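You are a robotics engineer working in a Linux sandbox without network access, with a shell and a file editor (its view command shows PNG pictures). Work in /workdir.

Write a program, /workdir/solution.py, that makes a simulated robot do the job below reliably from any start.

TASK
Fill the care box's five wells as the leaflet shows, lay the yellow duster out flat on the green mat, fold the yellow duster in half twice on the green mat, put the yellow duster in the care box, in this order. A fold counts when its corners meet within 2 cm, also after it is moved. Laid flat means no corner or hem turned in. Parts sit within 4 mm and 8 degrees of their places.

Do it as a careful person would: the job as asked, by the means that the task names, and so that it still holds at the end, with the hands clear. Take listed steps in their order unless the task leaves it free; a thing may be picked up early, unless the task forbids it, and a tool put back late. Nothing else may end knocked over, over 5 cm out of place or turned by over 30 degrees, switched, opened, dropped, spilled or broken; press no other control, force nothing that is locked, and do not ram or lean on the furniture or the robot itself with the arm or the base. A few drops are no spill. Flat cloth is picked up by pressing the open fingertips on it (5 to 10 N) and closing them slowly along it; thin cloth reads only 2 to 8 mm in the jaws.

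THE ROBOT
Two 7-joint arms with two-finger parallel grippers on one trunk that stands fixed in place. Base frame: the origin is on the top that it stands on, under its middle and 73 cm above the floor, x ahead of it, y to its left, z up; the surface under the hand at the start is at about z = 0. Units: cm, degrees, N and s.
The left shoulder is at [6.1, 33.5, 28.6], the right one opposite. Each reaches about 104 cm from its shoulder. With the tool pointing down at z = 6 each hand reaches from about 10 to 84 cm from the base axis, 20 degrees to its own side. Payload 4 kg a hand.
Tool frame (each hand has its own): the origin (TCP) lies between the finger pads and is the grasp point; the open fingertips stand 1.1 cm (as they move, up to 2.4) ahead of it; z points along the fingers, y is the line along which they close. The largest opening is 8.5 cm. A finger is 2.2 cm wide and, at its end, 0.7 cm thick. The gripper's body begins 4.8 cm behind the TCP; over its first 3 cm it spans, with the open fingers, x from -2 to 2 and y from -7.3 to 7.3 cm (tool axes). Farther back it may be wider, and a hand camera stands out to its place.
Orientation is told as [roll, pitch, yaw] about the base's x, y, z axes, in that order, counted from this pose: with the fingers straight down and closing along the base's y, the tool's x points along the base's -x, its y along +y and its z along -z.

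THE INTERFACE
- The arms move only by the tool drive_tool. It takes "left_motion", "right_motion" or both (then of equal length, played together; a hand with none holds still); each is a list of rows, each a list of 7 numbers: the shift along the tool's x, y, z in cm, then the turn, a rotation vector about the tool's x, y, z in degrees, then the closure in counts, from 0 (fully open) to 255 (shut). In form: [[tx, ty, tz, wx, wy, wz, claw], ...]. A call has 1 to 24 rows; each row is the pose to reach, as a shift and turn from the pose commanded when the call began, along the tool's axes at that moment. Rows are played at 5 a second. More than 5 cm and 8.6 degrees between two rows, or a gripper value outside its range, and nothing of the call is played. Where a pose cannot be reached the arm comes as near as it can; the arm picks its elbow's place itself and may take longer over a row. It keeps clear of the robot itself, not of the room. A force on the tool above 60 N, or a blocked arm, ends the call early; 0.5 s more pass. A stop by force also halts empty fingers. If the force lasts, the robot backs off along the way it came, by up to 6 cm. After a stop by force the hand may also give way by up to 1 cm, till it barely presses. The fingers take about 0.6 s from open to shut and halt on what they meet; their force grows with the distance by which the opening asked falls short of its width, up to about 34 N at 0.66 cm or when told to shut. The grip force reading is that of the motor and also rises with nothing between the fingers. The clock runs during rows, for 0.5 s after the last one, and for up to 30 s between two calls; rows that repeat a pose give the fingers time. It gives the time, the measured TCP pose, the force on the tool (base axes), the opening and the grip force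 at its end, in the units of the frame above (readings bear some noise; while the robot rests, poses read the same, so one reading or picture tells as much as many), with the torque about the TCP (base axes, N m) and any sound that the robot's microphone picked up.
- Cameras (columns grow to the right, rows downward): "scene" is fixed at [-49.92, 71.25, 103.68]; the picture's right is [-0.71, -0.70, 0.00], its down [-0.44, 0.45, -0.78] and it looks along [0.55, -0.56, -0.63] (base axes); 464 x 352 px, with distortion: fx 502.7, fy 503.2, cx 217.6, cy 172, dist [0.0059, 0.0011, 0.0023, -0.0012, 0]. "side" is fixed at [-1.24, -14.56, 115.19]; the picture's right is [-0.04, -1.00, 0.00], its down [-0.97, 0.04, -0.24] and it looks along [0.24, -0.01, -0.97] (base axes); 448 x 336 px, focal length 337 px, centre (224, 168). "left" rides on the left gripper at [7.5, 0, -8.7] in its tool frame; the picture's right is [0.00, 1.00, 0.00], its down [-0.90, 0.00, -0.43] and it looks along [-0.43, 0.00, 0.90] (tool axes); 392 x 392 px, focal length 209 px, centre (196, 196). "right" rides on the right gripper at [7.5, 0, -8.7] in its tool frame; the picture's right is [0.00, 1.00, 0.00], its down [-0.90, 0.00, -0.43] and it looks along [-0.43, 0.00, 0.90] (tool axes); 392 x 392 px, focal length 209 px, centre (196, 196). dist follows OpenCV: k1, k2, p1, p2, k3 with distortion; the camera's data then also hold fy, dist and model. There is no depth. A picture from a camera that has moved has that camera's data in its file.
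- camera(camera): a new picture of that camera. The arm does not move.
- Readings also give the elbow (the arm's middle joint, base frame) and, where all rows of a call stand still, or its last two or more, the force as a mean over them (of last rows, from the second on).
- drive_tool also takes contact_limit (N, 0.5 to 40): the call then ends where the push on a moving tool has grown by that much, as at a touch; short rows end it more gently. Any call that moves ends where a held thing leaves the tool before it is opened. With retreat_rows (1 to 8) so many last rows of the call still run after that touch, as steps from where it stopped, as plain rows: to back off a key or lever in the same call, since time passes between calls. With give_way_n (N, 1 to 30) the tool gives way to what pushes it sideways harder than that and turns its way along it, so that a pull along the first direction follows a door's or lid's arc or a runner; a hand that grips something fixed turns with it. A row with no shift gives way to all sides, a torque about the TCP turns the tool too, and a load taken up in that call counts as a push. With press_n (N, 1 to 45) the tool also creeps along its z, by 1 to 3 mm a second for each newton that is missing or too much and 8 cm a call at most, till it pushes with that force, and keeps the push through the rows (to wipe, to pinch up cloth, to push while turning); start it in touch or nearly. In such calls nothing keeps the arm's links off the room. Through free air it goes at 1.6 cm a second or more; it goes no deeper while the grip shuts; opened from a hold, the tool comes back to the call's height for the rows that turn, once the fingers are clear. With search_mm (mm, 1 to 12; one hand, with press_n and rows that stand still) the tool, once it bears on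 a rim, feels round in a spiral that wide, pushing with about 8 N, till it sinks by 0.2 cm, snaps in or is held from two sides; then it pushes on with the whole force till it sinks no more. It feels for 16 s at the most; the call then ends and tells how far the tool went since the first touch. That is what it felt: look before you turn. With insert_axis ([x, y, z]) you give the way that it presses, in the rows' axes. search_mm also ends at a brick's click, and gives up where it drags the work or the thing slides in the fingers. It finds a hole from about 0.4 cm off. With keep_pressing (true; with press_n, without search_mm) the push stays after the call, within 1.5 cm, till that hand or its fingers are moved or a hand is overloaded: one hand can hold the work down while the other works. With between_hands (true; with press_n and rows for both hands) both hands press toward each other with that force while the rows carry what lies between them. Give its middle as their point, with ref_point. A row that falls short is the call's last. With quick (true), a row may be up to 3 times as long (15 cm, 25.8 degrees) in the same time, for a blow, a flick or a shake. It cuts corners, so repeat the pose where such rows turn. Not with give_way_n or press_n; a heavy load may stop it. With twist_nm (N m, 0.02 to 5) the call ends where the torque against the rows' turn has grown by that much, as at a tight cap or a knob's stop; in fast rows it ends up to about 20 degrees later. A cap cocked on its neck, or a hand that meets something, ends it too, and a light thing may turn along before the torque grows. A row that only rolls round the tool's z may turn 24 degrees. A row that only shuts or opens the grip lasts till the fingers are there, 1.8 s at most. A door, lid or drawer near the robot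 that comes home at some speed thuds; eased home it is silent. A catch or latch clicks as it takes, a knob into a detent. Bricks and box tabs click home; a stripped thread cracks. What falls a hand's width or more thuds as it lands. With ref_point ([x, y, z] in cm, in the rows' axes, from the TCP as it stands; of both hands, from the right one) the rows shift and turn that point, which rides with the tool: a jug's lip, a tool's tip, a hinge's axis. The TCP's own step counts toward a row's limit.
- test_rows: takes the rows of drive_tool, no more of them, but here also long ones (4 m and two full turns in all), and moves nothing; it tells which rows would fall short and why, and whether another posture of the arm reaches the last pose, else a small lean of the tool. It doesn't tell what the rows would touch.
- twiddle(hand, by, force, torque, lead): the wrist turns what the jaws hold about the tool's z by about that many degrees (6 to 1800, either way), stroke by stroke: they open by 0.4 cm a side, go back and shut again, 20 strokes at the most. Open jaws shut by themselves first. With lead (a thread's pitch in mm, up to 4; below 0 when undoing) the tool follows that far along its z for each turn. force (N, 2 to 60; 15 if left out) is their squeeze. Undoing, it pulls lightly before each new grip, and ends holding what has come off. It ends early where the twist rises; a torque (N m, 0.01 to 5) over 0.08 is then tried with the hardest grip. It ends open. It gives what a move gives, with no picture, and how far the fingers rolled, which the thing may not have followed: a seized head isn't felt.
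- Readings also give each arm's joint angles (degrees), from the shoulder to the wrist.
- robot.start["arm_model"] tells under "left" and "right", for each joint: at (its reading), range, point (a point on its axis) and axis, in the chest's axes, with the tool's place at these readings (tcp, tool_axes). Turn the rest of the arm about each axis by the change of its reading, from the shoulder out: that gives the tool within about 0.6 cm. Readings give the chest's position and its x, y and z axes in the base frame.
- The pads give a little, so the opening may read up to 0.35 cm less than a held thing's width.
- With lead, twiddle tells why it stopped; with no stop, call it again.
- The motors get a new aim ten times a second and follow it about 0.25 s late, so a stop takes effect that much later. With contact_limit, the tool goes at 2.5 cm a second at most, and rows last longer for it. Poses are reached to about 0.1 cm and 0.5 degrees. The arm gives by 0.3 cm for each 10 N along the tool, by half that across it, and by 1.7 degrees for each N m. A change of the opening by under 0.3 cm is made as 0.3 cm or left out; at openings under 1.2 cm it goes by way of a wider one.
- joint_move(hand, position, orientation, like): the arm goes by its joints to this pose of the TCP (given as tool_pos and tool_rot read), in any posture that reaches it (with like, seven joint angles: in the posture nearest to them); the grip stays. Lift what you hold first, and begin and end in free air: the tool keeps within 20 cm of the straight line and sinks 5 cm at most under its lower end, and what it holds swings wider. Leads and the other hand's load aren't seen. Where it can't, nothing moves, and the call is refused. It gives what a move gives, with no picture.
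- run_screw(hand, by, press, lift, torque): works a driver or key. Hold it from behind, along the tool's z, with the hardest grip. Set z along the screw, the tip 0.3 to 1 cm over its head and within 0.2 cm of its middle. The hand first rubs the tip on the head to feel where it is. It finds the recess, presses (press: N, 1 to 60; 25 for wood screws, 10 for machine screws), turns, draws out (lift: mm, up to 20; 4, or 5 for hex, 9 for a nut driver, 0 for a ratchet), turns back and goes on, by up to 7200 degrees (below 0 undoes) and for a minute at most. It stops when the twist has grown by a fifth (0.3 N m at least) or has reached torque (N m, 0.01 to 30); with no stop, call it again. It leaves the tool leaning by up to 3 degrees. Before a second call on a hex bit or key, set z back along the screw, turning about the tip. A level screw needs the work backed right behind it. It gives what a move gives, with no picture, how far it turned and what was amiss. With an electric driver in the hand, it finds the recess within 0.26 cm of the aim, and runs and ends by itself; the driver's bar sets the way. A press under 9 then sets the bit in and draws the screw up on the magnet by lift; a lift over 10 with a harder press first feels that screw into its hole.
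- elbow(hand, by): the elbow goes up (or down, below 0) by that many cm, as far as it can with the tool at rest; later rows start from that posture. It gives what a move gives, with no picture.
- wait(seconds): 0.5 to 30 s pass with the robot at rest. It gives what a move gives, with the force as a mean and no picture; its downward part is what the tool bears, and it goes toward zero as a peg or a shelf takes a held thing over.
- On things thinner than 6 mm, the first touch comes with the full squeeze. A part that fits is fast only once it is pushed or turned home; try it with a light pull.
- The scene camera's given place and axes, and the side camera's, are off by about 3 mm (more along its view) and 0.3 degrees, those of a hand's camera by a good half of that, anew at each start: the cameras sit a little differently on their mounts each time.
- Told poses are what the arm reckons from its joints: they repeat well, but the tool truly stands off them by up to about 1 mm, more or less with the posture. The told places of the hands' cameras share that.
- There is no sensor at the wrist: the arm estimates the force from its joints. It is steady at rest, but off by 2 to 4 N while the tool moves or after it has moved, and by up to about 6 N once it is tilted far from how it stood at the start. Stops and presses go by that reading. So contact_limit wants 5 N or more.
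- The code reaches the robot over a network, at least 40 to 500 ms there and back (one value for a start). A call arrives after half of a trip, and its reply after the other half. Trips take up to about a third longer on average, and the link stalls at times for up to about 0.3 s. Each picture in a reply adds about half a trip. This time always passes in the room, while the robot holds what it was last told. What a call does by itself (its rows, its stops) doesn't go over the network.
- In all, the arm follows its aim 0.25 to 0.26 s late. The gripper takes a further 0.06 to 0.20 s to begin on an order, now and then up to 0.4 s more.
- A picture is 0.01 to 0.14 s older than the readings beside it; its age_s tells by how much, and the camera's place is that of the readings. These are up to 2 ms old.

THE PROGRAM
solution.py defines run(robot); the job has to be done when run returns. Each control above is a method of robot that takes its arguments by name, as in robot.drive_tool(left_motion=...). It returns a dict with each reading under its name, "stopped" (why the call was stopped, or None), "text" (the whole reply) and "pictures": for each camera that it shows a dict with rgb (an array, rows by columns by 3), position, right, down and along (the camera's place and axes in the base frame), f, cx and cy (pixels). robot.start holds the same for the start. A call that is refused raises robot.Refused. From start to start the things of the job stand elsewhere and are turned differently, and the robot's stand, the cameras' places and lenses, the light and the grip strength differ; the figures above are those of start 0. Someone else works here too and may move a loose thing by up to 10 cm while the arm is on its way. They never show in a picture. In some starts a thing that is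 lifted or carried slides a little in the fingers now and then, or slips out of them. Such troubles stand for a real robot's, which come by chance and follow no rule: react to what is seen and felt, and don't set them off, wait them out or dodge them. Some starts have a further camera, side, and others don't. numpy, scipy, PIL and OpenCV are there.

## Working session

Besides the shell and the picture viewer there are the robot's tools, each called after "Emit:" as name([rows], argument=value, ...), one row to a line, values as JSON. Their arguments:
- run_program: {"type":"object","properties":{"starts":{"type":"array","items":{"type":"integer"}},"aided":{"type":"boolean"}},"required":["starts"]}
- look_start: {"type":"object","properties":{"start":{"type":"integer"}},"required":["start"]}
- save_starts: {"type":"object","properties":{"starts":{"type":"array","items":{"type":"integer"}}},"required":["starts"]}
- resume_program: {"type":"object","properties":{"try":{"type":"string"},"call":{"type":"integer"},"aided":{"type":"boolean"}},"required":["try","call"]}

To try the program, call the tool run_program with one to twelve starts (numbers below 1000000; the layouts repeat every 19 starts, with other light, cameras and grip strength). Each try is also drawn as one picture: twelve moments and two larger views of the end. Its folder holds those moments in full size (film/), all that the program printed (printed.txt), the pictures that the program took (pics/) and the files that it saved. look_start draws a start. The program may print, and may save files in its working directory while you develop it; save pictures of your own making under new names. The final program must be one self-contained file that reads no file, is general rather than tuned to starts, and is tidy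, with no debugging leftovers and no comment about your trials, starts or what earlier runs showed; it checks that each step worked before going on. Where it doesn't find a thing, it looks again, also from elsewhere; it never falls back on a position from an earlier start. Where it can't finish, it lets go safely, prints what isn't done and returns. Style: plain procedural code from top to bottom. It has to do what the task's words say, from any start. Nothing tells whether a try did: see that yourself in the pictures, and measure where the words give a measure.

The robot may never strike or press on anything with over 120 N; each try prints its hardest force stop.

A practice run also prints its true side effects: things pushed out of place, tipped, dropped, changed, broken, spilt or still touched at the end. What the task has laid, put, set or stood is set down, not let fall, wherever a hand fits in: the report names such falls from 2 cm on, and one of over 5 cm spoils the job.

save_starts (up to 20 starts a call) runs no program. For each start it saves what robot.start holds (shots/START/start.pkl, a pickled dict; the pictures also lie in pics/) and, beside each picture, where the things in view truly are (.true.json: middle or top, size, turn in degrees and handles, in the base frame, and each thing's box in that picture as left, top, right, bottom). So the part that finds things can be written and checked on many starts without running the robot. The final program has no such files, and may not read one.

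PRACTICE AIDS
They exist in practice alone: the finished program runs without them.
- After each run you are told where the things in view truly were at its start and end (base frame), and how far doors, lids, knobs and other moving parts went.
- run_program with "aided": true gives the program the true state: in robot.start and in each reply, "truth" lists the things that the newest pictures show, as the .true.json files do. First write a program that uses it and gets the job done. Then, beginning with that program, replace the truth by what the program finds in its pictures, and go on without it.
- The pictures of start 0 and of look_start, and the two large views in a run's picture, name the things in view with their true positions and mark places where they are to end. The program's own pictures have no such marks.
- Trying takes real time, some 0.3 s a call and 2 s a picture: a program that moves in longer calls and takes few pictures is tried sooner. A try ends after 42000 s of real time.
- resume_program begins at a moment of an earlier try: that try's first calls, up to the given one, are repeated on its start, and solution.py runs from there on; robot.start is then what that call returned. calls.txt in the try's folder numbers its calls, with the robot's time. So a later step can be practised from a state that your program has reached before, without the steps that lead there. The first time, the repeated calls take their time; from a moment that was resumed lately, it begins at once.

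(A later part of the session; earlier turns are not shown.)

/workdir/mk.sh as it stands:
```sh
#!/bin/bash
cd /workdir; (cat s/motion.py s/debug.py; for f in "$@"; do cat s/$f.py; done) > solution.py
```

```bash
cd /workdir; cat dev/lib1.py dev/c5.py dev/e10.py
```

```text
import numpy as np, cv2, pickle, time
from scipy.spatial.transform import Rotation as Rot
from scipy import ndimage
np.set_printoptions(precision=1, suppress=True, linewidth=200)
R0 = np.diag([-1.0, 1.0, -1.0])
UP = np.array([0, 0, 1.0])
HANDS = ('left', 'right')
SH = {'left': np.array([6, 33, 28.58]), 'right': np.array([6, -33, 28.58])}
TIP = 2.35
S = {}
T0 = time.time()
def log(*a):
    with open('log.txt', 'a') as f:
        print('[%5.1f|%4.0f|%d]' % (S['last']['clock'], time.time() - T0, S['calls']), *a, file=f)
def unit(v):
    v = np.array(v, float); return v / np.linalg.norm(v)
def wrap(a):
    return (a + 180) % 360 - 180
def head(v):
    return float(np.degrees(np.arctan2(v[1], v[0])))
def way(a):
    return np.array([np.cos(np.radians(a)), np.sin(np.radians(a)), 0])
def at(p, z):
    return np.array([p[0], p[1], z], float)
def turn(axis, deg):
    return Rot.from_rotvec(unit(axis) * deg, degrees=True).as_matrix()
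def rpy(*a):
    return Rot.from_euler('xyz', a, degrees=True).as_matrix() @ R0
def meas(h):
    r = S['last']
    return np.array(r[h + '_tool_pos'], float), rpy(*r[h + '_tool_rot'])
def claw(gap):
    return float(np.interp(gap, [-1, 0, 4.17, 5.24, 8.52], [255, 229, 126.5, 100, 0]))
def init(robot):
    S.update(robot=robot, last=robot.start, n=0, calls=0)
    if 'clock' not in robot.start: S['last'] = robot.wait(seconds=0.5)
    st = S['last']
    S['cmd'] = {h: meas(h) for h in HANDS}
    S['claw'] = {h: 255 if st[h + '_finger_gap'] < 1.2 else claw(st[h + '_finger_gap']) for h in HANDS}
def natural(h, p, R):
    w = np.array(p, float) - 30.95 * R[:, 2] - SH[h]
    d = np.linalg.norm(w); a, b = 42.08, 31.44
    az = np.arctan2(w[1], w[0]); dd = np.clip(d, 12, a + b - .01)
    q4 = np.pi - np.arccos((a * a + b * b - dd * dd) / (2 * a * b))
    q2 = np.arccos(w[2] / d) - np.arccos((a * a + dd * dd - b * b) / (2 * a * dd))
    M = Rot.from_euler('ZY', [az, q2 + q4]).as_matrix().T @ R @ np.diag([-1., -1, 1])
    q5, q6, q7 = np.arctan2(M[1, 2], M[0, 2]), np.arccos(np.clip(M[2, 2], -1, 1)), np.arctan2(M[2, 1], -M[2, 0])
    s = 1 if h == 'left' else -1
    return np.degrees([-s * az, q2, 0, q4, s * q5, q6, s * q7]), d
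def easy(h, p, R):
    q, d = natural(h, p, R)
    return 28 <= d <= 70.5 and q[5] < 104
def downward(yaw):
    return turn(UP, yaw) @ np.diag([1., -1, -1])
def lean(h, tip, yaw):
    """pose with the fingertips at tip, leaning along the arm as little as its reach needs"""
    side = np.cross(tip - SH[h], UP)
    for t in sorted(np.arange(-45, 70, 1.0), key=abs):
        R = turn(side, t) @ downward(yaw)
        if easy(h, tip - TIP * R[:, 2], R):
            return tip - TIP * R[:, 2], R
    log('NO LEAN', h, tip)
    return tip + TIP * UP, downward(yaw)
def level(h, tip, yaw):
    for t in sorted(np.arange(-32, 50, 1.0), key=abs):
        R = turn(way(yaw - 90), t) @ downward(yaw)
        p = tip - TIP * R[:, 2] + UP * 1.1 * abs(R[2, 0])
        if easy(h, p, R):
            return p, R, t
def play(paths, **kw):
    n = max(len(p) for p in paths.values())
    for k in range(0, n, 24):
        args = {}
        for h, p in paths.items():
            p = (p + [p[-1]] * (n - len(p)))[k:k + 24]
            p0, Rc = S['cmd'][h]
            args[h + '_motion'] = [[*map(float, Rc.T @ (q - p0)), *map(float, Rot.from_matrix(Rc.T @ R).as_rotvec(degrees=True)), float(c)] for q, R, c in p]
            S['cmd'][h] = (np.array(p[-1][0], float), p[-1][1]); S['claw'][h] = p[-1][2]
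        r = S['last'] = S['robot'].drive_tool(**args, **kw); S['calls'] += 1
        for h in paths:
            if r['stopped'] or 'press_n' in kw or np.linalg.norm(meas(h)[0] - S['cmd'][h][0]) > 0.7:
                if 'press_n' not in kw: log('SHORT', h, S['cmd'][h][0], meas(h)[0], r[h + '_joint angles'], [l for l in r['text'].split('\n') if not l.startswith(('left', 'right', 'chest', 'clock'))])
                S['cmd'][h] = meas(h)
                if 'press_n' in kw and not r['stopped']:
                    S['cmd'][h] = (meas(h)[0] + 0.03 * kw['press_n'] * meas(h)[1][:, 2], meas(h)[1])
        if r['stopped']:
            log('STOPPED', r['stopped']); break
    return r
def move(ways, step=4.5, hold=0, **kw):
    """ways: hand -> list of (pos, R) or (pos, R, claw)"""
    m = max(len(w) for w in ways.values())
    pts = {h: [(*S['cmd'][h], S['claw'][h])] for h in ways}
    for h, w in ways.items():
        for g in w + [w[-1]] * (m - len(w)):
            pts[h].append((np.array(g[0], float), g[1], g[2] if len(g) > 2 else pts[h][-1][2]))
    cost = [max(max(np.linalg.norm(p[i + 1][0] - p[i][0]) / step, np.degrees(Rot.from_matrix(p[i][1].T @ p[i + 1][1]).magnitude()) / 8, 1e-3) for p in pts.values()) for i in range(m)]
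    ends = np.concatenate([[0], np.cumsum(cost)])
    n = int(np.ceil(ends[-1])); paths = {h: [] for h in ways}
    for t in np.linspace(0, ends[-1], n + 1)[1:]:
        i = min(np.searchsorted(ends, t) - 1, m - 1); f = (t - ends[i]) / cost[i]
        for h, p in pts.items():
            v = Rot.from_matrix(p[i][1].T @ p[i + 1][1]).as_rotvec()
            paths[h].append((p[i][0] + f * (p[i + 1][0] - p[i][0]), p[i][1] @ Rot.from_rotvec(v * f).as_matrix(), p[i + 1][2]))
    return play({h: p + [p[-1]] * hold for h, p in paths.items()}, **kw)
def jmove(h, p, R):
    q, d = natural(h, p, R)
    S['last'] = S['robot'].joint_move(hand=h, position=[float(v) for v in p], orientation=[float(v) for v in Rot.from_matrix(R @ R0).as_euler('xyz', degrees=True)], like=[float(v) for v in q]); S['calls'] += 1
    S['cmd'][h] = meas(h)
def snap(cam, tag=None):
    r = S['robot'].camera(camera=cam); S['calls'] += 1
    p = r['pictures'][cam]
    S['n'] += 1
    pickle.dump({'pic': p, 'truth': r.get('truth'), 'read': {k: v for k, v in S['last'].items() if k not in ('pictures', 'truth', 'text')}}, open('p%02d_%s.pkl' % (S['n'], tag or cam), 'wb'))
    return p
def show(h, tag=''):
    r = S['last']
    log(tag, h, r[h + '_tool_pos'], 'F', r[h + '_wrist_force'], 'gap', r[h + '_finger_gap'], 'gf', r[h + '_grip_force'], 'q', np.round(r[h + '_joint angles']).astype(int))
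def thing(name, key=None):
    for t in S['last'].get('truth') or []:
        if t['name'] == name and (key is None or key in t): return t
def du(tag=''):
    t = thing('yellow duster')
    log(tag, 'duster', t and (t['own_corners'], t['top_z'], t['lies_open']))
def project(pic, P):
    d = np.asarray(P, float) - pic['position']
    z = np.maximum(d @ pic['along'], 1e-3)
    return np.stack([pic['cx'] + pic['f'] * (d @ pic['right']) / z, pic['cy'] + pic['f'] * (d @ pic['down']) / z], -1)
CELL = 0.2
def flat_view(pic, centre, half, z):
    n = int(2 * half / CELL)
    g = (np.arange(n) - (n - 1) / 2) * CELL
    P = np.stack([*np.meshgrid(centre[0] + g, centre[1] + g, indexing='ij'), np.full((n, n), z)], -1)
    uv = project(pic, P).astype(np.float32) - 0.5
    return cv2.remap(pic['rgb'], uv[..., 0], uv[..., 1], cv2.INTER_LINEAR), P
def yellow(rgb):
    r, g, b = np.moveaxis(cv2.GaussianBlur(rgb.astype(np.float32), (0, 0), 0.8), -1, 0)
    y = (r + g) / 2 - b
    sat = y / (r + 10)
    core = (sat > 0.45) & (g > 0.65 * r) & (g < 1.05 * r) & (y > 40)
    if core.sum() < 50: return core
    return (r > 0.97 * g) & (g > 0.65 * r) & ((y > 0.5 * np.median(y[core])) | (sat > 0.42) & (y > 25))
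def outline(pic, centre, half=30, z=0.4):
    im, P = flat_view(pic, centre, half, z)
    m = cv2.morphologyEx(yellow(im).astype(np.uint8), cv2.MORPH_CLOSE, np.ones((3, 3), np.uint8))
    c = max(cv2.findContours(m, cv2.RETR_EXTERNAL, cv2.CHAIN_APPROX_NONE)[0], key=cv2.contourArea)[:, 0]
    c = ndimage.gaussian_filter1d(P[c[:, 1], c[:, 0], :2], 1.5, axis=0, mode='wrap')
    s = np.concatenate([[0], np.cumsum(np.linalg.norm(np.diff(np.vstack([c, c[:1]]), axis=0), axis=1))])
    t = np.arange(0, s[-1], 0.25)
    c = np.stack([np.interp(t, s[:-1], c[:, k], period=s[-1]) for k in range(2)], 1)
    if area(c) < 0: c = c[::-1]
    return c
def cross(a, b):
    return a[..., 0] * b[..., 1] - a[..., 1] * b[..., 0]
def area(c):
    return cross(c, np.roll(c, -1, 0)).sum() / 2
def angles(c, near, far):
    a = np.roll(c, far, 0) - np.roll(c, near, 0); b = np.roll(c, -far, 0) - np.roll(c, -near, 0)
    return np.degrees(np.arctan2(cross(b, a), (a * b).sum(1))) % 360, a, b
def tips(c):
    sharp = angles(c, 0, 8)[0]
    ang, a, b = angles(c, 3, 20)
    out = []
    for i in np.flatnonzero((sharp == ndimage.minimum_filter1d(sharp, 21, mode='wrap')) & (sharp < 145)):
        u = head(b[i]) + ang[i] / 2
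        out.append(dict(i=i, p=at(c[i], 0), inward=wrap(u), angle=ang[i], sharp=sharp[i]))
    return out
def pinch_pose(h, tip, yaw, spin=0):
    best = None
    az = head(tip - SH[h])
    for dy in range(-90, 91, 10):
        for y in (yaw + dy, yaw + dy + 180):
            y = az + wrap(y - az)
            lv = level(h, tip, y)
            if lv:
                cost = abs(dy) + abs(lv[2]) * 1.2 + 2 * max(0, abs(y - az) - 100) + 2 * max(0, abs(y + spin - az) - 100) + 0.05 * abs(y - az)
                if best is None or cost < best[0]: best = (cost, lv[0], lv[1], y, lv[2], dy)
    log('pinch pose', h, tip, 'yaw %.0f tilt %.0f dev %.0f' % best[3:])
    return best[1:4]
def yaw_now(h):
    R = S['cmd'][h][1]
    v = np.cross(R[:, 2], -UP); n = np.linalg.norm(v)
    if n > 1e-6: R = turn(v, np.degrees(np.arcsin(min(n, 1)))) @ R
    return head(R[:, 0])
def tip_now(h):
    p, R = S['cmd'][h]
    return p + TIP * R[:, 2]
def glide(h, pts, yaws=None):
    """waypoints for the fingertips along pts"""
    cur, y0 = tip_now(h), yaw_now(h)
    out = []
    for k, p in enumerate(pts):
        az0, az1 = head(cur - SH[h]), head(p - SH[h])
        y0 = az0 + wrap(y0 - az0)
        y1 = y0 if yaws is None else az1 + wrap(yaws[k] - az1)
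        for f in (0.25, 0.5, 0.75, 1):
            out.append(lean(h, cur + (p - cur) * f, y0 + (y1 - y0) * f))
        cur, y0 = p, y1
    return out
def pinch(poses, gap=4.0, force=7, rows=6):
    ways = {}
    for h, (p, R, y) in poses.items():
        ways[h] = [(*w, claw(gap)) for w in glide(h, [p + TIP * R[:, 2] + UP * 10], [y])[:-1]] + [(p + UP * 9, R), (p + UP * 0.4, R)]
    move(ways)
    cs = [claw(gap)] * 3 + list(np.linspace(claw(gap), 255, rows + 1)[1:]) + [255] * 2
    play({h: [(*S['cmd'][h], c) for c in cs] for h in poses}, press_n=force)
    for h in poses: show(h, 'pinch')
def release(hands, gap=4.0):
    play({h: [(S['cmd'][h][0] + UP * z, S['cmd'][h][1], claw(gap)) for z in (0, 0, 0, 1, 3, 6)] for h in hands})

def stay(hands, cs, dz=None, **kw):
    dz = [0] * len(cs) if dz is None else dz
    return play({h: [(S['cmd'][h][0] + UP * z, S['cmd'][h][1], c) for c, z in zip(cs, dz)] for h in hands}, **kw)
def shows(hands, tag=''):
    for h in hands: show(h, tag)
def park(mat):
    return np.array([32, mat[1] - 40, 24.0])
def look(mat, tag, centre=None, z=37):
    centre = mat if centre is None else centre
    ways = {'left': [(*w, 0) for w in glide('left', [at(centre, z) + [2, 0, 0]], [0])]}
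    ways['right'] = glide('right', [at(tip_now('right'), 20) * .7 + .3 * park(mat), park(mat)], [yaw_now('right'), 30])[1::2]
    move(ways)
    c = outline(snap('left', tag), centre)
    T = tips(c); du(tag)
    log('area %.0f' % area(c), [(t['p'][:2].round(1).tolist(), int(t['angle']), int(t['sharp'])) for t in T])
    return c, T
def hover(poses, gap):
    ways = {}
    for h, (p, R, y) in poses.items():
        ways[h] = [(*w, claw(gap)) for w in glide(h, [p + TIP * R[:, 2] + UP * 10], [y])[:-1]] + [(p + UP * 9, R), (p + UP * 0.3, R)]
    move(ways)
def pp(h, tip, a, tilt, swing_out=0):
    R = turn(way(a), swing_out) @ turn(way(a - 90), tilt) @ downward(a)
    return tip - TIP * R[:, 2] + UP * 1.1 * abs(np.sin(np.radians(tilt))), R
def shut(hands, gap, force, rows=6):
    fs = [0] * 3 + list(np.linspace(0, 1, rows + 1)[1:]) + [1.2]
    play({h: [(*S['cmd'][h], claw(gap * (1 - f)) if f < 1 else 255) for f in fs] for h in hands}, press_n=force)
    shows(hands, 'pinch')
    play({h: [(meas(h)[0] + UP * 0.2, S['cmd'][h][1], 255)] * 2 for h in hands})
def fold_two(mat, gap, force, tilts, tent=0, near=2.0, far=2.3):
    C = corners(); a = 0
    ym = (C[:, 1].max() + C[:, 1].min()) / 2; x0 = C[:, 0].mean()
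    m = np.array([x0 + 7.8, ym, 0]); offs = {'left': 7.6 - far, 'right': near - 7.8}
    ways = {}
    for h in HANDS:
        p, R = pp(h, at(m + offs[h] * way(a), .85), a, tilts[h])
        g = 4.2 if tent and h == 'left' else gap
        if tent and h == 'right': p = p - 5 * R[:, 2]
        ways[h] = [(*w, claw(g)) for w in glide(h, [p + UP * 10 - 14 * at(R[:, 2], 0) - ([0, 12, 0] if h == 'right' else 0 * UP)], [a])[:-1]] + [(p + UP * 6 - 4 * at(R[:, 2], 0), R), (p, R)]
    move(ways)
    if tent:
        shut(['left'], 4.2, force); du('far')
        stay(['left'], [255] * 3, [tent / 3, tent * 2 / 3, tent]); du('tent'); snap('right', 'tent')
        move({'right': [pp('right', at(m + offs['right'] * way(a), 1.2), a, tilts['right'])]}, step=2)
        stay(['right'], [claw(gap * f) for f in (.75, .5, .25)] + [255] * 3); du('near')
    else:
        shut(HANDS, gap, force); du('pinched')
    keys = lay_keys(mat + [4.6, -16, 0], way(-90), 14.2, 27)
    def pair(keys):
        out = lambda k: float(np.clip(1.8 * (k[1] - 12), 0, 40) * min(1, (k[2] - 1.2) / 7))
        return {h: [pp(h, k + offs[h] * way(b), b, tilts[h], out(k) * (h == 'right')) for k, b in keys] for h in HANDS}
    move(pair([(at(m, 8), a), (at(.7 * m + .3 * keys[0], 14), a / 2), (keys[0], 0)]), hold=1); du('hang'); shows(HANDS); snap('left', 'hang'); snap('scene')
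    move(pair([(k, 0) for k in keys[1:4]] + [(keys[4] + UP * .2, 0)]), step=3); du('laid')
    play({h: [(S['cmd'][h][0] + UP * z, S['cmd'][h][1], claw(5)) for z in (0, 0, 0, 1, 3, 6, 10, 14)] for h in HANDS})
    snap('right', 'fold2'); du('fold2'); spread_of()
def run(robot):
    init(robot); du('start')
    fold_two(np.array([39.5, 23.5, 0]), *ARGS)
def run(robot):
    init(robot)
    mat = at(thing('green mat')['top'], 0); heap = at(thing('yellow duster')['centre'], 0)
    variant = int(abs(heap[0] * 10 + heap[1] * 70)) % 4
    jmove('right', *lean('right', park(mat), 30))
    jmove('left', *eye_pose('left', heap, 46))
    c = flatten(mat, heap)
    if c is None: return
    fold_one(c, mat); c, T = look(mat, 'fold1', mat + [4, -3, 0], z=42); spread_of()
    log('VARIANT', variant)
    fold_two(c, mat, *((4.6, 16), (6, 16), (6, 10), (5.2, 22))[variant]); c, T = look(mat, 'fold2', mat + [4, -9, 0], z=35); spread_of()
    stow(c, mat)
```

```bash
cd /workdir; cat dev/c3.py dev/c4.py; cat dev/mk.sh; cat dev/pm.py dev/fv.py dev/mont.py dev/crop.py
```

```text
def spread_of():
    C = np.array(thing('yellow duster')['own_corners'])
    D = sorted(round(float(np.linalg.norm(C[i] - C[j])), 1) for i in range(4) for j in range(i))
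    log('SPREAD', D)
def close_in(hands, gap, force, shift=None):
    """shut the jaws along the cloth while pressing, ease the press, lift a little; returns the hands that hold"""
    for k in range(3):
        fs = [0] * (3 if k == 0 else 0) + list(np.linspace(0, 1, 7)[1:]) + [1.2]
        r = play({h: [(S['cmd'][h][0] + (0 if shift is None else shift * min(f, 1) * gap / 2), S['cmd'][h][1], claw(gap * (1 - f)) if f < 1 else 255) for f in fs] for h in hands}, press_n=force)
        if not r['stopped']: break
        gap = max(r[h + '_finger_gap'] for h in hands)
    shows(hands, 'pinch')
    play({h: [(meas(h)[0] + UP * 0.2, S['cmd'][h][1], 255)] * 2 for h in hands}); shows(hands, 'eased')
    stay(hands, [255] * 3, [0.5, 1.3, 2.2]); shows(hands, 'lifted')
    return [h for h in hands if S['last'][h + '_finger_gap'] > 0.1]
def grasp(spots, gap=4.2, force=7):
    held = []
    for k in range(3):
        poses = {h: grip_pose(h, p + k * 0.9 * way(inward), closing + (0, 0, 45)[k], spin, strict) for h, (p, closing, inward, spin, strict) in spots.items() if h not in held}
        hover(poses, gap + 0.5 * k)
        held += close_in(list(poses), gap + 0.5 * k, force)
        if len(held) == len(spots): return True
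        log('MISSED', k, held)
    if held: release(held)
    return False
def lay_keys(end, d, length, run, last=((2.5, 2.5), (0, 1.2))):
    return [at(end - d * s, z) for s, z in ((run, length + 2.8), (run - 6.5, length + 0.3), (run - 13, length - 2.6), *last)]
def iron(hands, out, gap=4.6):
    ways = {}
    for h in hands:
        p, R, t = level(h, at(tip_now(h) - 2.0 * out, 0.6), yaw_now(h))
        ways[h] = [(p, R)]
    move(ways, step=1.2); du('down')
    gaps = [0, 0] + list(np.linspace(0, gap, 6)[1:]) + [gap] * 3
    fw = [0, 0] + list(np.linspace(0, gap / 2, 6)[1:]) + [gap / 2 + s for s in (1, 2, 3)]
    play({h: [(S['cmd'][h][0] + out * f, S['cmd'][h][1], claw(g) if g else 255) for g, f in zip(gaps, fw)] for h in hands}, press_n=5)
    shows(hands, 'ironed'); du()
    stay(hands, [claw(gap)] * 3, [1, 3, 7])
def spread(a, b, centre, mat, clean):
    if abs(wrap(90 - head(a['p'] - b['p']))) > 90: a, b = b, a
    spin = wrap(90 - head(a['p'] - b['p']))
    e = unit(a['p'] - b['p']); n = np.cross(e, UP); ahead = n @ (a['p'] - centre) > 0
    out = n if ahead else -n
    final = clean and ahead
    if clean:
        spots = {h: (at(t['p'] - 2.5 * out - s * 1.6 * e, 0.3), head(out), head(-out - s * e), spin, 3 if final else 0.3) for h, t, s in (('left', a, 1), ('right', b, -1))}
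    else:
        spots = {h: (at(t['p'] + 2.7 * way(t['inward']), 0.3), t['inward'] + 90, t['inward'], spin, 1) for h, t in (('left', a), ('right', b))}
    if not grasp(spots, force=7 if clean else 5): return None
    m0 = note(HANDS); w = np.linalg.norm(tip_now('left') - tip_now('right'))
    more = max(0.3, 24 - w)
    y = mat[1] - 1 + max(0, w - 28) / 2
    if final:
        keys = lay_keys(np.array([mat[0] + 12, y, 0]), way(0), 26.8, min(35, mat[0] - 3), ((2, 5.2), (0, 3.6)))
    elif clean:
        keys = lay_keys(np.array([26, y, 0]), way(180), 26.8, mat[0] + 1)
    else:
        keys = [np.array([x, y, z]) for x, z in ((mat[0] + 27, 33), (mat[0] + 12, 24), (27, 2.5), (25, 1.2))]
    top = keys[0]
    log('spread w %.1f spin %.0f clean %d final %d' % (w, spin, clean, final))
    swing([(at(m0, 8), 0, 0), (at(.7 * m0 + .3 * top, 25), .3 * spin, 0), (at(.3 * m0 + .7 * top, top[2] + 2), .7 * spin, more / 2), (top, spin, more)], hold=2); du('curtain'); shows(HANDS)
    swing([(k, spin, more) for k in keys[1:]], step=3.5, flat_end=final); du('laid'); shows(HANDS)
    ends = [tip_now(h) for h in HANDS]
    if final and min(S['last'][h + '_finger_gap'] for h in HANDS) > 0.1:
        iron(HANDS, way(0))
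    else:
        release(HANDS)
    return dict(ends=[at(p, 0) for p in ends], back=way(180 if final else 0), sure=[bool(t.get('sure')) for t in (a, b)])
def drag(t, mat):
    end = np.array([mat[0] + 3, mat[1] - 17, 0]); d = way(-90)
    spin = wrap(90 - t['inward'])
    if not grasp({'left': (at(t['p'] + 2.5 * way(t['inward']), 0.3), t['inward'] + 90, t['inward'], spin, 1)}): return None
    m0 = note(['left']); top = at(end - 48 * d, 45)
    az = head(top - SH['left']); y0 = S['hold']['left'][1]
    spin = az + np.clip(wrap(y0 + spin - az), -100, 60) - y0
    swing([(at(m0, 8), 0, 0), (at((m0 + top) / 2, 42), spin / 2, 0), (top, spin, 0)], hold=2); du('hang'); show('left')
    swing([(at(end - s * d, z), spin, 0) for s, z in ((28, 30), (3, 3), (0, 1.2))], step=4); du('laid')
    release(['left'])
    return dict(ends=[end], back=-d, sure=[False])
def hems(c, T):
    """pairs of tips joined by a straight run of the outline as long as a side"""
    out = []; n = len(c)
    for a in T:
        for b in T:
            k = (b['i'] - a['i']) % n; w = np.linalg.norm(b['p'] - a['p'])
            if not (25 < w < 33.5 and k * 0.25 < w + 4): continue
            e = (b['p'] - a['p'])[:2] / w
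            run = c[(a['i'] + np.arange(k)) % n]
            bow = np.abs(cross(e, run - a['p'][:2])).max()
            sides = [c[(a['i'] - 32) % n] - c[(a['i'] - 4) % n], c[(b['i'] + 32) % n] - c[(b['i'] + 4) % n]]
            off = [abs(wrap(head(s) - head(e) - 90)) for s in sides]
            if bow < 2.2:
                out.append(dict(a=a, b=b, w=w, bow=bow, off=off, cost=sum(min(o, 40) for o in off) + 6 * abs(w - SIDE) + 8 * bow))
    return sorted(out, key=lambda h: h['cost'])
def flatness(c):
    m, a, lx, ly = square(c)
    cut = max(np.linalg.norm(c - (m + s * lx / 2 * way(a) + t * ly / 2 * way(a + 90))[:2], axis=1).min() for s in (1, -1) for t in (1, -1))
    log('flatness', m, 'a %.1f size %.1f %.1f cut %.1f area %.0f' % (a, lx, ly, cut, area(c)))
    return min(lx, ly) > 30 and cut < 2 and area(c) > 940
def flatten(mat, heap):
    c, T = look(mat, 'heap', heap, 46)
    last = None; tries = 0
    for n in range(8):
        if last is None:
            last = drag(max(T, key=lambda t: t['p'][0]), mat); tries = 0
        else:
            tries += 1
            mid = np.mean(last['ends'], 0); centre = at(c.mean(0), 0)
            deep = max(T, key=lambda t: (t['p'] - mid) @ last['back']); deep['sure'] = True
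            H = [h for h in hems(c, T) if deep is h['a'] or deep is h['b']]
            log('deep', deep['p'], [(h['a']['p'][:2].round().tolist(), h['b']['p'][:2].round().tolist(), round(h['w'], 1), round(h['bow'], 1), np.round(h['off']).tolist(), int(h['cost'])) for h in H])
            if H and len(last['ends']) == 2:
                h = H[0]
                last = spread(h['a'], h['b'], centre, mat, max(h['off']) < 20 and h['w'] > 29.3)
            else:
                end = last['ends'][int(np.argmax(last['sure']))]
                last = spread(deep, min([t for t in T if t is not deep], key=lambda t: np.linalg.norm(t['p'] - end)), centre, mat, False)
        centre = mat if last is None else np.mean(last['ends'], 0) + last['back'] * (19 if len(last['ends']) == 1 else 14)
        c, T = look(mat, 'op%d' % n, centre)
        if flatness(c): return c
def fold_one(c, mat):
    m, a, lx, ly = square(c)
    spots = {h: (at(m + s * (ly / 2 - 2.0) * way(a + 90), .3), a, a - s * 90, -a, 5) for h, s in (('left', 1), ('right', -1))}
    if not grasp(spots, 4.6): return
    m0 = note(HANDS); du('ridge')
    keys = lay_keys(mat + [11, -3, 0], way(0), 14.2, 27)
    swing([(at(m0, 13), 0, 0), (keys[0], -a, .2)], hold=1); du('hang')
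    swing([(k, -a, .2) for k in keys[1:]], step=3); du('laid'); shows(HANDS)
    release(HANDS, 5)
def side_by_side(h, tip, a, swing_out):
    tilt = {'left': -12, 'right': 20}[h]
    R = turn(way(a), swing_out) @ turn(way(a - 90), tilt) @ downward(a)
    return tip - TIP * R[:, 2] + UP * 1.1 * abs(np.sin(np.radians(tilt))), R
def fold_two(c, mat, gap, force):
    m, a, lx, ly = square(c); log('square', m, a, lx, ly)
    offs = {'left': lx / 2 - 2.3, 'right': 2.0 - lx / 2}
    ways = {}
    for h in HANDS:
        p, R = side_by_side(h, at(m + offs[h] * way(a), .75), a, 0)
        ways[h] = [(*w, claw(gap)) for w in glide(h, [p + UP * 10 - 14 * at(R[:, 2], 0) - ([0, 12, 0] if h == 'right' else 0 * UP)], [a])[:-1]] + [(p + UP * 6 - 4 * at(R[:, 2], 0), R), (p, R)]
    move(ways); shows(HANDS, 'hover')
    held = close_in(HANDS, gap, force); du('ridge')
    keys = lay_keys(mat + [4.6, -16, 0], way(-90), 14.2, 27)
    def pair(keys):
        out = lambda k: float(np.clip(1.8 * (k[1] - 12), 0, 40) * min(1, (k[2] - 1.2) / 7))
        return {h: [side_by_side(h, k + offs[h] * way(b), b, out(k) * (h == 'right')) for k, b in keys] for h in HANDS}
    move(pair([(at(m, 8), a), (at(.7 * m + .3 * keys[0], 14), a / 2), (keys[0], 0)]), hold=1); du('hang'); shows(HANDS); snap('left', 'hang')
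    move(pair([(k, 0) for k in keys[1:4]] + [(keys[4] + UP * .2, 0)]), step=3); du('laid'); shows(HANDS)
    release(HANDS, 5)
def stow(c, mat):
    m, a, lx, ly = square(c); log('square', m, a, lx, ly)
    box = mat + [4.6, -37, 0]; gap = 4.6
    travel({'left': lean('left', at(mat + [0, 15, 0], 30), 0)})
    R = turn(way(a), 7) @ downward(a); tip = at(m - (ly / 2 - 1.6) * way(a + 90), .6)
    p = tip - TIP * R[:, 2] + UP * 0.6
    move({'right': [(*w, claw(gap)) for w in glide('right', [tip + UP * 12], [a])[:-1]] + [(p + UP * 8, R), (p, R)]})
    close_in(['right'], gap, 14, way(a + 90))
    m0 = note(['right']); snap('right', 'ridge')
    swing([(at(m0 + [0, -2, 0], 6), 0, 0), (at(box + [0, 10, 0], 8), -a, 0), (at(box, 7), -a, 0), (at(box + [0, -4, 0], 4), -a, 0), (at(box + [0, -5.5, 0], 2.4), -a, 0)], step=2.5); du('inbox')
    release(['right'], 5)
    travel({'right': eye_pose('right', box, 35)}); snap('right', 'end'); du('end'); spread_of()
def corners():
    return np.array(thing('yellow duster')['own_corners'], float)
def rel(h, inward, tag):
    p, R = meas(h); tip = p + TIP * R[:, 2]
    C = corners(); out = []
    for k, c in enumerate(C):
        d = c - tip
        if np.linalg.norm(d) < 9: out.append((k, round(float(d @ way(inward)), 1), round(float(d @ way(inward + 90)), 1), round(float(d[2]), 1)))
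    log(tag, h, 'tip', tip, 'gap', S['last'][h + '_finger_gap'], 'gf', S['last'][h + '_grip_force'], 'Fz', S['last'][h + '_wrist_force'][2], 'corner(in,side,up)', out)
def nip(specs, force, rows=6):
    """specs: hand -> (point on the hem, inward heading, depth, clearance, roll, shift)"""
    ways = {}
    for h, (p, inward, depth, clear, roll, shift) in specs.items():
        gap = depth + clear
        tip = at(p + way(inward) * (depth - gap / 2), 0.35)
        q, R, yaw = grip_pose(h, tip, inward, 0, 10)
        M = turn(way(inward + 90), roll); tip = q + TIP * R[:, 2] + UP * (gap / 2 + .35) * abs(np.sin(np.radians(roll)))
        R = M.T @ R
        q = tip - TIP * R[:, 2]
        ways[h] = [(*w, claw(gap)) for w in glide(h, [tip + UP * 10], [yaw])[:-1]] + [(q + UP * 7, R), (q + UP * 0.3, R)]
    move(ways, hold=1)
    for h, s in specs.items(): rel(h, s[1], 'hover')
    fs = [0] * 3 + list(np.linspace(0, 1, rows + 1)[1:]) + [1.2]
    paths = {h: [(S['cmd'][h][0] + way(inward) * shift * min(f, 1) * (depth + clear) / 2, S['cmd'][h][1], claw((depth + clear) * (1 - f)) if f < 1 else 255) for f in fs] for h, (p, inward, depth, clear, roll, shift) in specs.items()}
    play(paths, press_n=force)
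    for h, s in specs.items(): rel(h, s[1], 'pinch')
    play({h: [(meas(h)[0] + UP * 0.2, S['cmd'][h][1], 255)] * 2 for h in specs})
    stay(specs, [255] * 3, [0.5, 1.5, 3])
    for h, s in specs.items(): rel(h, s[1], 'lifted'); snap(h, 'nip')
def drop(specs):
    stay(specs, [255] * 2, [-1.5, -2.6])
    stay(specs, [claw(3)] * 3 + [claw(3)] * 2, [0, 0, 1, 4, 8]); du('dropped')
def pair_pose(h, tip, a, roll, tilts={'left': -12, 'right': 20}):
    tilt = tilts[h]
    R = turn(way(a), roll) @ turn(way(a - 90), tilt) @ downward(a)
    return tip - TIP * R[:, 2] + UP * 1.1 * abs(np.sin(np.radians(tilt))), R
ARC = ((.04, 2.8), (.15, 5.5), (.35, 9.3), (.52, 10.3), (.70, 8.8), (.87, 5.0), (1, 1.4))
def squeeze(hands, gap, force, shift):
    fs = [0] * 3 + list(np.linspace(0, 1, 7)[1:]) + [1.2]
    play({h: [(S['cmd'][h][0] + shift * min(f, 1) * gap / 2, S['cmd'][h][1], claw(gap * (1 - f)) if f < 1 else 255) for f in fs] for h in hands}, press_n=force)
    for h in hands: rel(h, head(shift), 'pinch')
    play({h: [(meas(h)[0] + UP * 0.2, S['cmd'][h][1], 255)] * 2 for h in hands})
def let_go(hands, u, sweep):
    play({h: [(S['cmd'][h][0], S['cmd'][h][1], claw(g)) for g in (1, 2.5, 4, 6, 6)] for h in hands}); du('opened')
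    play({h: [(S['cmd'][h][0] + u * f + UP * z, S['cmd'][h][1], claw(6)) for f, z in sweep] for h in hands}); du('gone')
def carry1(gap, force, reach, zend, sweep):
    C = corners(); o = np.argsort(C[:, 0])
    near = sorted(C[o[:2]], key=lambda c: -c[1]); far = sorted(C[o[2:]], key=lambda c: -c[1])
    u = way(0); side = {'left': -way(90), 'right': way(90)}
    poses = {h: grip_pose(h, at(c + 1.5 * side[h] + u * (gap / 2 + .1), .3), 0, 0, 10) for h, c in zip(HANDS, near)}
    hover(poses, gap); squeeze(HANDS, gap, force, u); du('pinched')
    ways = {}
    for h, c in zip(HANDS, far):
        p0 = at(tip_now(h), 0); p1 = at(c + 1.5 * side[h] - u * reach, 0)
        ways[h] = [level(h, at(p0 + f * (p1 - p0), max(z, zend) if f > .5 else z), poses[h][2])[:2] for f, z in ARC]
    move({h: w[:4] for h, w in ways.items()}, step=2.5); du('top'); snap('scene')
    move({h: w[4:] for h, w in ways.items()}, step=2.5); du('over')
    for h in HANDS: rel(h, 0, 'over')
    snap('left', 'over')
    let_go(HANDS, u, sweep)
def carry2(gap, force, reach, zend, roll, sweep):
    C = corners(); o = np.argsort(C[:, 1]); u = way(-90)
    src = C[o[2:]]; dst = C[o[:2]].mean(0)
    x0 = src[:, 0].max(); y0 = src[:, 1].min()
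    offs = {'left': 12.3, 'right': 1.6}
    ways = {}
    for h in HANDS:
        p, R = pair_pose(h, np.array([x0 + offs[h], y0 - gap / 2 - .1, .9]), 0, 0)
        ways[h] = [(*w, claw(gap)) for w in glide(h, [p + UP * 10 - 14 * at(R[:, 2], 0) - ([0, 12, 0] if h == 'right' else 0 * UP)], [0])[:-1]] + [(p + UP * 6 - 4 * at(R[:, 2], 0), R), (p, R)]
    move(ways); squeeze(HANDS, gap, force, u); du('pinched')
    d = at(dst - src.mean(0), 0)
    ways = {}
    for h in HANDS:
        p0 = at(tip_now(h), 0); p1 = np.array([p0[0] + d[0], dst[1] + reach, 0])
        ways[h] = [pair_pose(h, at(p0 + f * (p1 - p0), max(z + .3, zend) if f > .5 else z), 0, roll * f) for f, z in ARC]
    move({h: w[:4] for h, w in ways.items()}, step=2.5); du('top'); snap('scene')
    for h in HANDS: rel(h, -90, 'top')
    move({h: w[4:] for h, w in ways.items()}, step=2.5); du('over')
    for h in HANDS: rel(h, -90, 'over')
    snap('left', 'over'); snap('right', 'over')
    let_go(HANDS, u, sweep)
#!/bin/bash
# mk.sh "ARGS expr" files...
a=$1; shift; cd /workdir; (for f in lib1 c1 c3 c4 "$@"; do cat dev/$f.py; done; echo "ARGS = $a") > solution.py
import pickle,glob,sys
sys.path.insert(0,'dev')
from mont import *
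def up(p):
    im=p['rgb']
    if im.shape[0]!=im.shape[1]: return im
    ref=np.array([1.,0,0]) if abs(p['along'][2])>0.7 else np.array([0,0,1.])
    v=[-p['down']@ref,p['right']@ref,p['down']@ref,-p['right']@ref]
    return np.rot90(im,int(np.argmax(v)))
if __name__=='__main__':
    cols=int(sys.argv[2]) if len(sys.argv)>2 else 4; sc=float(sys.argv[3]) if len(sys.argv)>3 else 1
    F=[]
    for d in sorted(glob.glob(sys.argv[1])):
        G=sorted(glob.glob(d+'/p[0-9]*.pkl'))
        if len(sys.argv)>4:
            a=sys.argv[4]
            G=eval('G['+a+']') if ':' in a else [G[i] for i in eval(a+',') if i<len(G)] if a[0] in '-0123456789' else [g for g in G if any(t in g.split('/')[-1] for t in a.split(','))]
        F+=G
    P=[pickle.load(open(f,'rb')) for f in F]
    mont([up(p['pic']) for p in P],cols,'v/a.png',scale=sc,labels=[f.split('/')[-2].split('start')[1]+' '+f.split('/')[-1][:-4] for f in F])
import sys,glob; sys.path.insert(0,'dev')
exec(open('dev/lib1.py').read())
from mont import mont
ims=[];lab=[]
cols=int(sys.argv[2]); sc=float(sys.argv[3]); tags=sys.argv[4].split(','); half=float(sys.argv[5]) if len(sys.argv)>5 else 25
for d in sorted([d for g in sys.argv[1].split('+') for d in glob.glob(g)],key=lambda d:int(d.split('start')[1])):
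  for f in sorted(glob.glob(d+'/p[0-9]*.pkl')):
    if not any(t in f.split('/')[-1] for t in tags): continue
    D=pickle.load(open(f,'rb')); t=[t for t in D['truth'] or [] if 'duster' in t['name']]
    pic=D['pic']; m=t[0]['centre'] if t else pic['position']-pic['along']*pic['position'][2]/pic['along'][2]
    im,P=flat_view(pic,m,half,.4); im=im[::-1,::-1].copy()
    im=cv2.resize(im,None,fx=sc,fy=sc,interpolation=cv2.INTER_CUBIC)
    if t:
      for k,c in enumerate(t[0]['own_corners']):
        c=np.array(c); c=pic['position']+(c-pic['position'])*(pic['position'][2]-.4)/(pic['position'][2]-c[2])
        q=(int((P[-1,-1,1]-c[1])/CELL*sc),int((P[-1,-1,0]-c[0])/CELL*sc))
        cv2.circle(im,q,3,[(255,0,0),(0,0,255),(255,0,255),(0,0,0)][k],1)
    ims.append(im); lab.append(d.split('start')[1]+' '+f.split('/')[-1][4:-4])
mont(ims,cols,'v/a.png',1,labels=lab)
import cv2, numpy as np
def mont(ims, cols, name, scale=1, labels=None):
    ims=[cv2.resize(i,None,fx=scale,fy=scale,interpolation=cv2.INTER_CUBIC if scale>1 else cv2.INTER_AREA) if scale!=1 else i.copy() for i in ims]
    h=max(i.shape[0] for i in ims); w=max(i.shape[1] for i in ims)
    rows=(len(ims)+cols-1)//cols
    out=np.zeros((rows*h,cols*w,3),np.uint8)
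    for k,i in enumerate(ims):
        if i.ndim==2: i=np.dstack([i]*3)
        i=np.ascontiguousarray(i)
        if labels: cv2.putText(i,str(labels[k]),(3,14),0,0.5,(255,0,255),1)
        out[k//cols*h:k//cols*h+i.shape[0],k%cols*w:k%cols*w+i.shape[1]]=i
    cv2.imwrite(name,out[:,:,::-1])
import pickle,glob,sys,cv2,numpy as np
sys.path.insert(0,'dev')
from mont import *
F=[f for g in sys.argv[1].split('+') for f in sorted(glob.glob(g))]
x0,y0,x1,y1=map(int,sys.argv[4].split(','))
mont([cv2.resize(pickle.load(open(f,'rb'))['pic']['rgb'][y0:y1,x0:x1],None,fx=float(sys.argv[3]),fy=float(sys.argv[3]),interpolation=cv2.INTER_CUBIC) for f in F],int(sys.argv[2]),'v/a.png',scale=1,labels=[f[5:8]+f.split('/')[-1][:-4] for f in F])
```

```bash
cd /workdir; cat dev/c1.py | head -120; ls runs | tr '\n' ' '; cat shots/0/pics/000_side.true.json | head -c 3500
```

```text
SIDE = 31.2
def eye_pose(h, centre, height, yaw=0):
    for dz in range(0, 30, 2):
        for pitch in (8, 14, 20, 26, 32):
            R = turn(way(yaw - 90), pitch) @ downward(yaw)
            z = height - dz
            p = at(centre, z) - way(yaw) * z * np.tan(np.radians(pitch - 8)) - R @ [7.5, 0, -8.7]
            if easy(h, p, R):
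                return p, R
def askew(h):
    q = natural(h, *meas(h))[0]
    return np.abs(wrap(q - S['last'][h + '_joint angles'])).max()
def travel(goals):
    """free-air moves to poses, hands open"""
    ways = {}
    for h, (p, R) in goals.items():
        y = yaw_of(R); tip = p + TIP * R[:, 2]; cur = tip_now(h)
        up = [at(cur, max(cur[2], min(tip[2], 14)))]
        ways[h] = [(*w, 0) for w in glide(h, up + [tip], [yaw_now(h), y])[3:-1]] + [(p, R, 0)]
    move(ways)
def yaw_of(R):
    v = np.cross(R[:, 2], -UP); n = np.linalg.norm(v)
    if n > 1e-6: R = turn(v, np.degrees(np.arcsin(min(n, 1)))) @ R
    return head(R[:, 0])
def look(mat, tag, centre=None, z=52):
    centre = mat if centre is None else centre
    pose = eye_pose('left', centre, z)
    travel({'left': pose, 'right': lean('right', park(mat), 30)})
    if askew('left') > 60: show('left', 'ASKEW'); jmove('left', *pose)
    if askew('right') > 60: show('right', 'ASKEW'); jmove('right', *lean('right', park(mat), 30))
    c = outline(snap('left', tag), centre, 34)
    T = tips(c); du(tag)
    log('area %.0f' % area(c), [(t['p'][:2].round(1).tolist(), int(t['angle']), int(t['sharp'])) for t in T])
    return c, T
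def grip_pose(h, tip, closing, spin=0, strict=1):
    """pose for a pinch whose jaws close along the heading closing, or as near to it as the arm allows"""
    best = None
    az = head(tip - SH[h])
    for dy in range(-90, 91, 10):
        for y in (closing + 90 + dy, closing - 90 + dy):
            y = az + wrap(y - az)
            lv = level(h, tip, y)
            if lv:
                cost = strict * abs(dy) + abs(lv[2]) * 1.2 + 2 * max(0, abs(y - az) - 110) + 2 * max(0, abs(y + spin - az) - 110) + 0.05 * abs(y - az)
                if best is None or cost < best[0]: best = (cost, lv[0], lv[1], y, lv[2], dy)
    log('grip pose', h, tip, 'yaw %.0f tilt %.0f dev %.0f' % best[3:])
    return best[1:4]
def pinch(poses, gap=4.2, force=7):
    """returns the hands that hold cloth after a short lift"""
    hover(poses, gap)
    cs = [claw(gap)] * 3 + list(np.linspace(claw(gap), 255, 7)[1:]) + [255] * 2
    r = stay(poses, cs, press_n=force)
    for k in range(2):
        if r['stopped']:
            now = min(claw(r[h + '_finger_gap']) for h in poses)
            r = stay(poses, list(np.linspace(now, 255, 6)[1:]) + [255] * 2, press_n=force)
    shows(poses, 'pinch')
    S['gripped'] = {h: tip_now(h) for h in poses}
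    stay(poses, [255] * 5, [0.2, 0.5, 1.2, 2.2, 2.2]); shows(poses, 'lifted')
    return [h for h in poses if S['last'][h + '_finger_gap'] > 0.1]
def grasp(spots, gap=4.2):
    """spots: hand -> (tip, closing heading, inward heading, spin, strictness)"""
    held = []
    for k in range(3):
        poses = {h: grip_pose(h, p + k * 0.9 * way(inward), closing + (0, 0, 45)[k], spin, strict) for h, (p, closing, inward, spin, strict) in spots.items() if h not in held}
        held += pinch(poses, gap + 0.5 * k)
        if len(held) == len(spots): return True
        log('MISSED', k, held)
    release(held)
    return False
def swing(keys, step=4.5, hold=0, flat_end=False):
    """keys: (middle, turn, widening) of the hands that hold the cloth"""
    g = S['hold']; ways = {}
    mid = np.mean([p for p, y in g.values()], 0)
    for h, (p, y) in g.items():
        arm = at(p - mid, 0); n = np.linalg.norm(arm)
        pts = [m + (turn(UP, t) @ arm * (1 + e / 2 / n) if n > 1 else 0) for m, t, e in keys]
        ways[h] = glide(h, pts, [y + t for m, t, e in keys])
        if flat_end:
            lv = level(h, pts[-1], y + keys[-1][1])
            if lv: ways[h][-1] = lv[:2]
    r = move(ways, step=step, hold=hold)
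    if r['stopped']:
        shows(g, 'lost')
    return r
def note(hands):
    S['hold'] = {h: (tip_now(h), yaw_now(h)) for h in hands}
    return at(np.mean([p for p, y in S['hold'].values()], 0), 0)
def iron(hands, out, gap=4.6):
    """set the fingertips down and open them along the mat, which smooths the pinched ridge"""
    play({h: [(at(S['cmd'][h][0], level(h, at(tip_now(h), 0.5), yaw_now(h))[0][2]), S['cmd'][h][1], 255)] * 2 for h in hands})
    gaps = [0, 0] + list(np.linspace(0, gap, 6)[1:]) + [gap]
    play({h: [(S['cmd'][h][0] + out * g * 0.4, S['cmd'][h][1], claw(g) if g else 255) for g in gaps] for h in hands}, press_n=5)
    shows(hands, 'ironed')
    stay(hands, [claw(gap)] * 3, [1, 3, 7])
def spread(a, b, centre, mat, clean):
    """a, b: tips"""
    if abs(wrap(90 - head(a['p'] - b['p']))) > 90: a, b = b, a
    spin = wrap(90 - head(a['p'] - b['p']))
    e = unit(a['p'] - b['p']); n = np.cross(e, UP); ahead = n @ (a['p'] - centre) > 0
    out = n if ahead else -n
    final = clean and ahead
    if clean:
        spots = {h: (at(t['p'] - 2.5 * out - s * 1.7 * e, 0.3), head(out), head(-out - s * e), spin, 3 if final else 0.3) for h, t, s in (('left', a, 1), ('right', b, -1))}
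    else:
        spots = {h: (at(t['p'] + 2.6 * way(t['inward']), 0.3), t['inward'] + 90, t['inward'], spin, 1) for h, t in (('left', a), ('right', b))}
    if not grasp(spots): return None
    m0 = note(HANDS); w = np.linalg.norm(tip_now('left') - tip_now('right'))
    d = 1 if final else -1
    y = mat[1] - 1 + max(0, w - 28) / 2
    x0, x1 = (mat[0] - 20, mat[0] + 15) if final else (mat[0] + 26, mat[0] + 26 - 39)
    top = np.array([x0, y, 32 if clean else 34])
    log('spread w %.1f spin %.0f final %d' % (w, spin, final))
    swing([(at(m0, 8), 0, 0), (at(.7 * m0 + .3 * top, 25), .3 * spin, 0), (at(.3 * m0 + .7 * top, 34), .7 * spin, 0), (top, spin, 0.3)], hold=2); du('curtain'); shows(HANDS)
    snap('left', 'curt')
    swing([(np.array([x0 + (x1 - x0) * f, y, z]), spin, .3) for f, z in ((.25, 26), (.8, 6), (.98, 2), (1, 1.2))], step=3.5, flat_end=final); du('laid'); shows(HANDS)
    if final:
        iron(HANDS, way(0))
    else:
        release(HANDS)
002_start0 003_start0 004_start0 004_start1 004_start5 005_start0 005_start1 005_start13 005_start2 005_start5 005_start9 006_start0 006_start1 006_start11 006_start13 006_start17 006_start2 006_start3 006_start4 006_start5 006_start6 006_start7 006_start9 007_start7 008_start7 009_start7 010_start7 011_start7 012_start0 012_start1 012_start11 012_start13 012_start17 012_start2 012_start3 012_start4 012_start5 012_start6 012_start8 012_start9 013_start3 014_start3 015_start3 016_start3 017_start3 018_start3 019_start3 020_start0 020_start1 020_start10 020_start11 020_start13 020_start15 020_start17 020_start18 020_start3 020_start6 020_start7 020_start9 {"time_s": 0.0, "things": [{"name": "oak oil bottle", "centre": [14.6, -15.5, 5.3], "size": [3.6, 3.6, 10.6], "yaw": 42.0, "tilt": 0, "foot_top_z": [0.0, 10.6], "box":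 [220, 197, 231, 211]}, {"name": "beeswax jar", "centre": [5.4, -23.9, 2.4], "size": [4.8, 4.8, 4.8], "yaw": 27.0, "tilt": 0, "foot_top_z": [0.0, 4.8], "box": [244, 224, 260, 239]}, {"name": "green touch-up pot", "centre": [17.6, -32.7, 2.8], "size": [3.4, 3.4, 5.6], "yaw": -34.0, "tilt": 0, "foot_top_z": [0.0, 5.6], "box": [270, 187, 282, 200]}, {"name": "blue touch-up pot", "centre": [14.8, -26.2, 2.8], "size": [3.4, 3.4, 5.6], "yaw": -96.0, "tilt": 0, "foot_top_z": [0.0, 5.6], "box": [252, 197, 263, 209]}, {"name": "cork block", "centre": [22.6, -16.7, 3.5], "size": [2.4, 4.5, 7.0], "yaw": 106.0, "tilt": 0, "foot_top_z": [0.0, 7.0], "box": [223, 172, 234, 190]}, {"name": "yellow duster", "centre": [39.3, 41.0, 1.8], "corners": [[24.8, 43.5, 0.5], [23.5, 37.8, 1.0], [50.8, 40.0, 1.8], [42.0, 50.7, 0.1]], "top_z": 6.2, "own_corners": [[46.7, 43.2, 0.1], [38.9, 39.1, 1.3], [25.6, 41.4, 0.1], [42.0, 50.7, 0.1]], "lies_open": 0.3, "box": [38, 111, 80, 186]}, {"name": "green mat", "top": [39.5, 8.5, 0.2], "size": [42.0, 42.0], "yaw": -90.0}, {"name": "care box", "top": [44.1, -28.5, 0.8], "size": [23.4, 20.2], "yaw": -90.0}, {"name": "care leaflet", "centre": [65.4, -34.0, 13.3], "size": [42.0, 19.3, 26.5], "yaw": -90.0, "tilt": 0, "foot_top_z": [0.0, 26.5], "box": [210, 9, 335, 96]}, {"name": "care box", "centre": [41.0, -28.5, 1.8], "size": [25.0, 28.0, 3.6], "yaw": -90.0, "tilt": 0, "foot_top_z": [0.0, 3.6], "box": [222, 91, 298, 171]}]}
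```

View /workdir/start0/pics/000_scene.png

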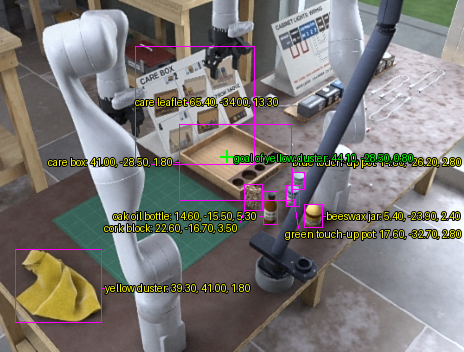

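```bash
cd /workdir; python3 dev/pm.py 'runs/020_start*' 4 1 leaflet
```

```text
(no output)
```

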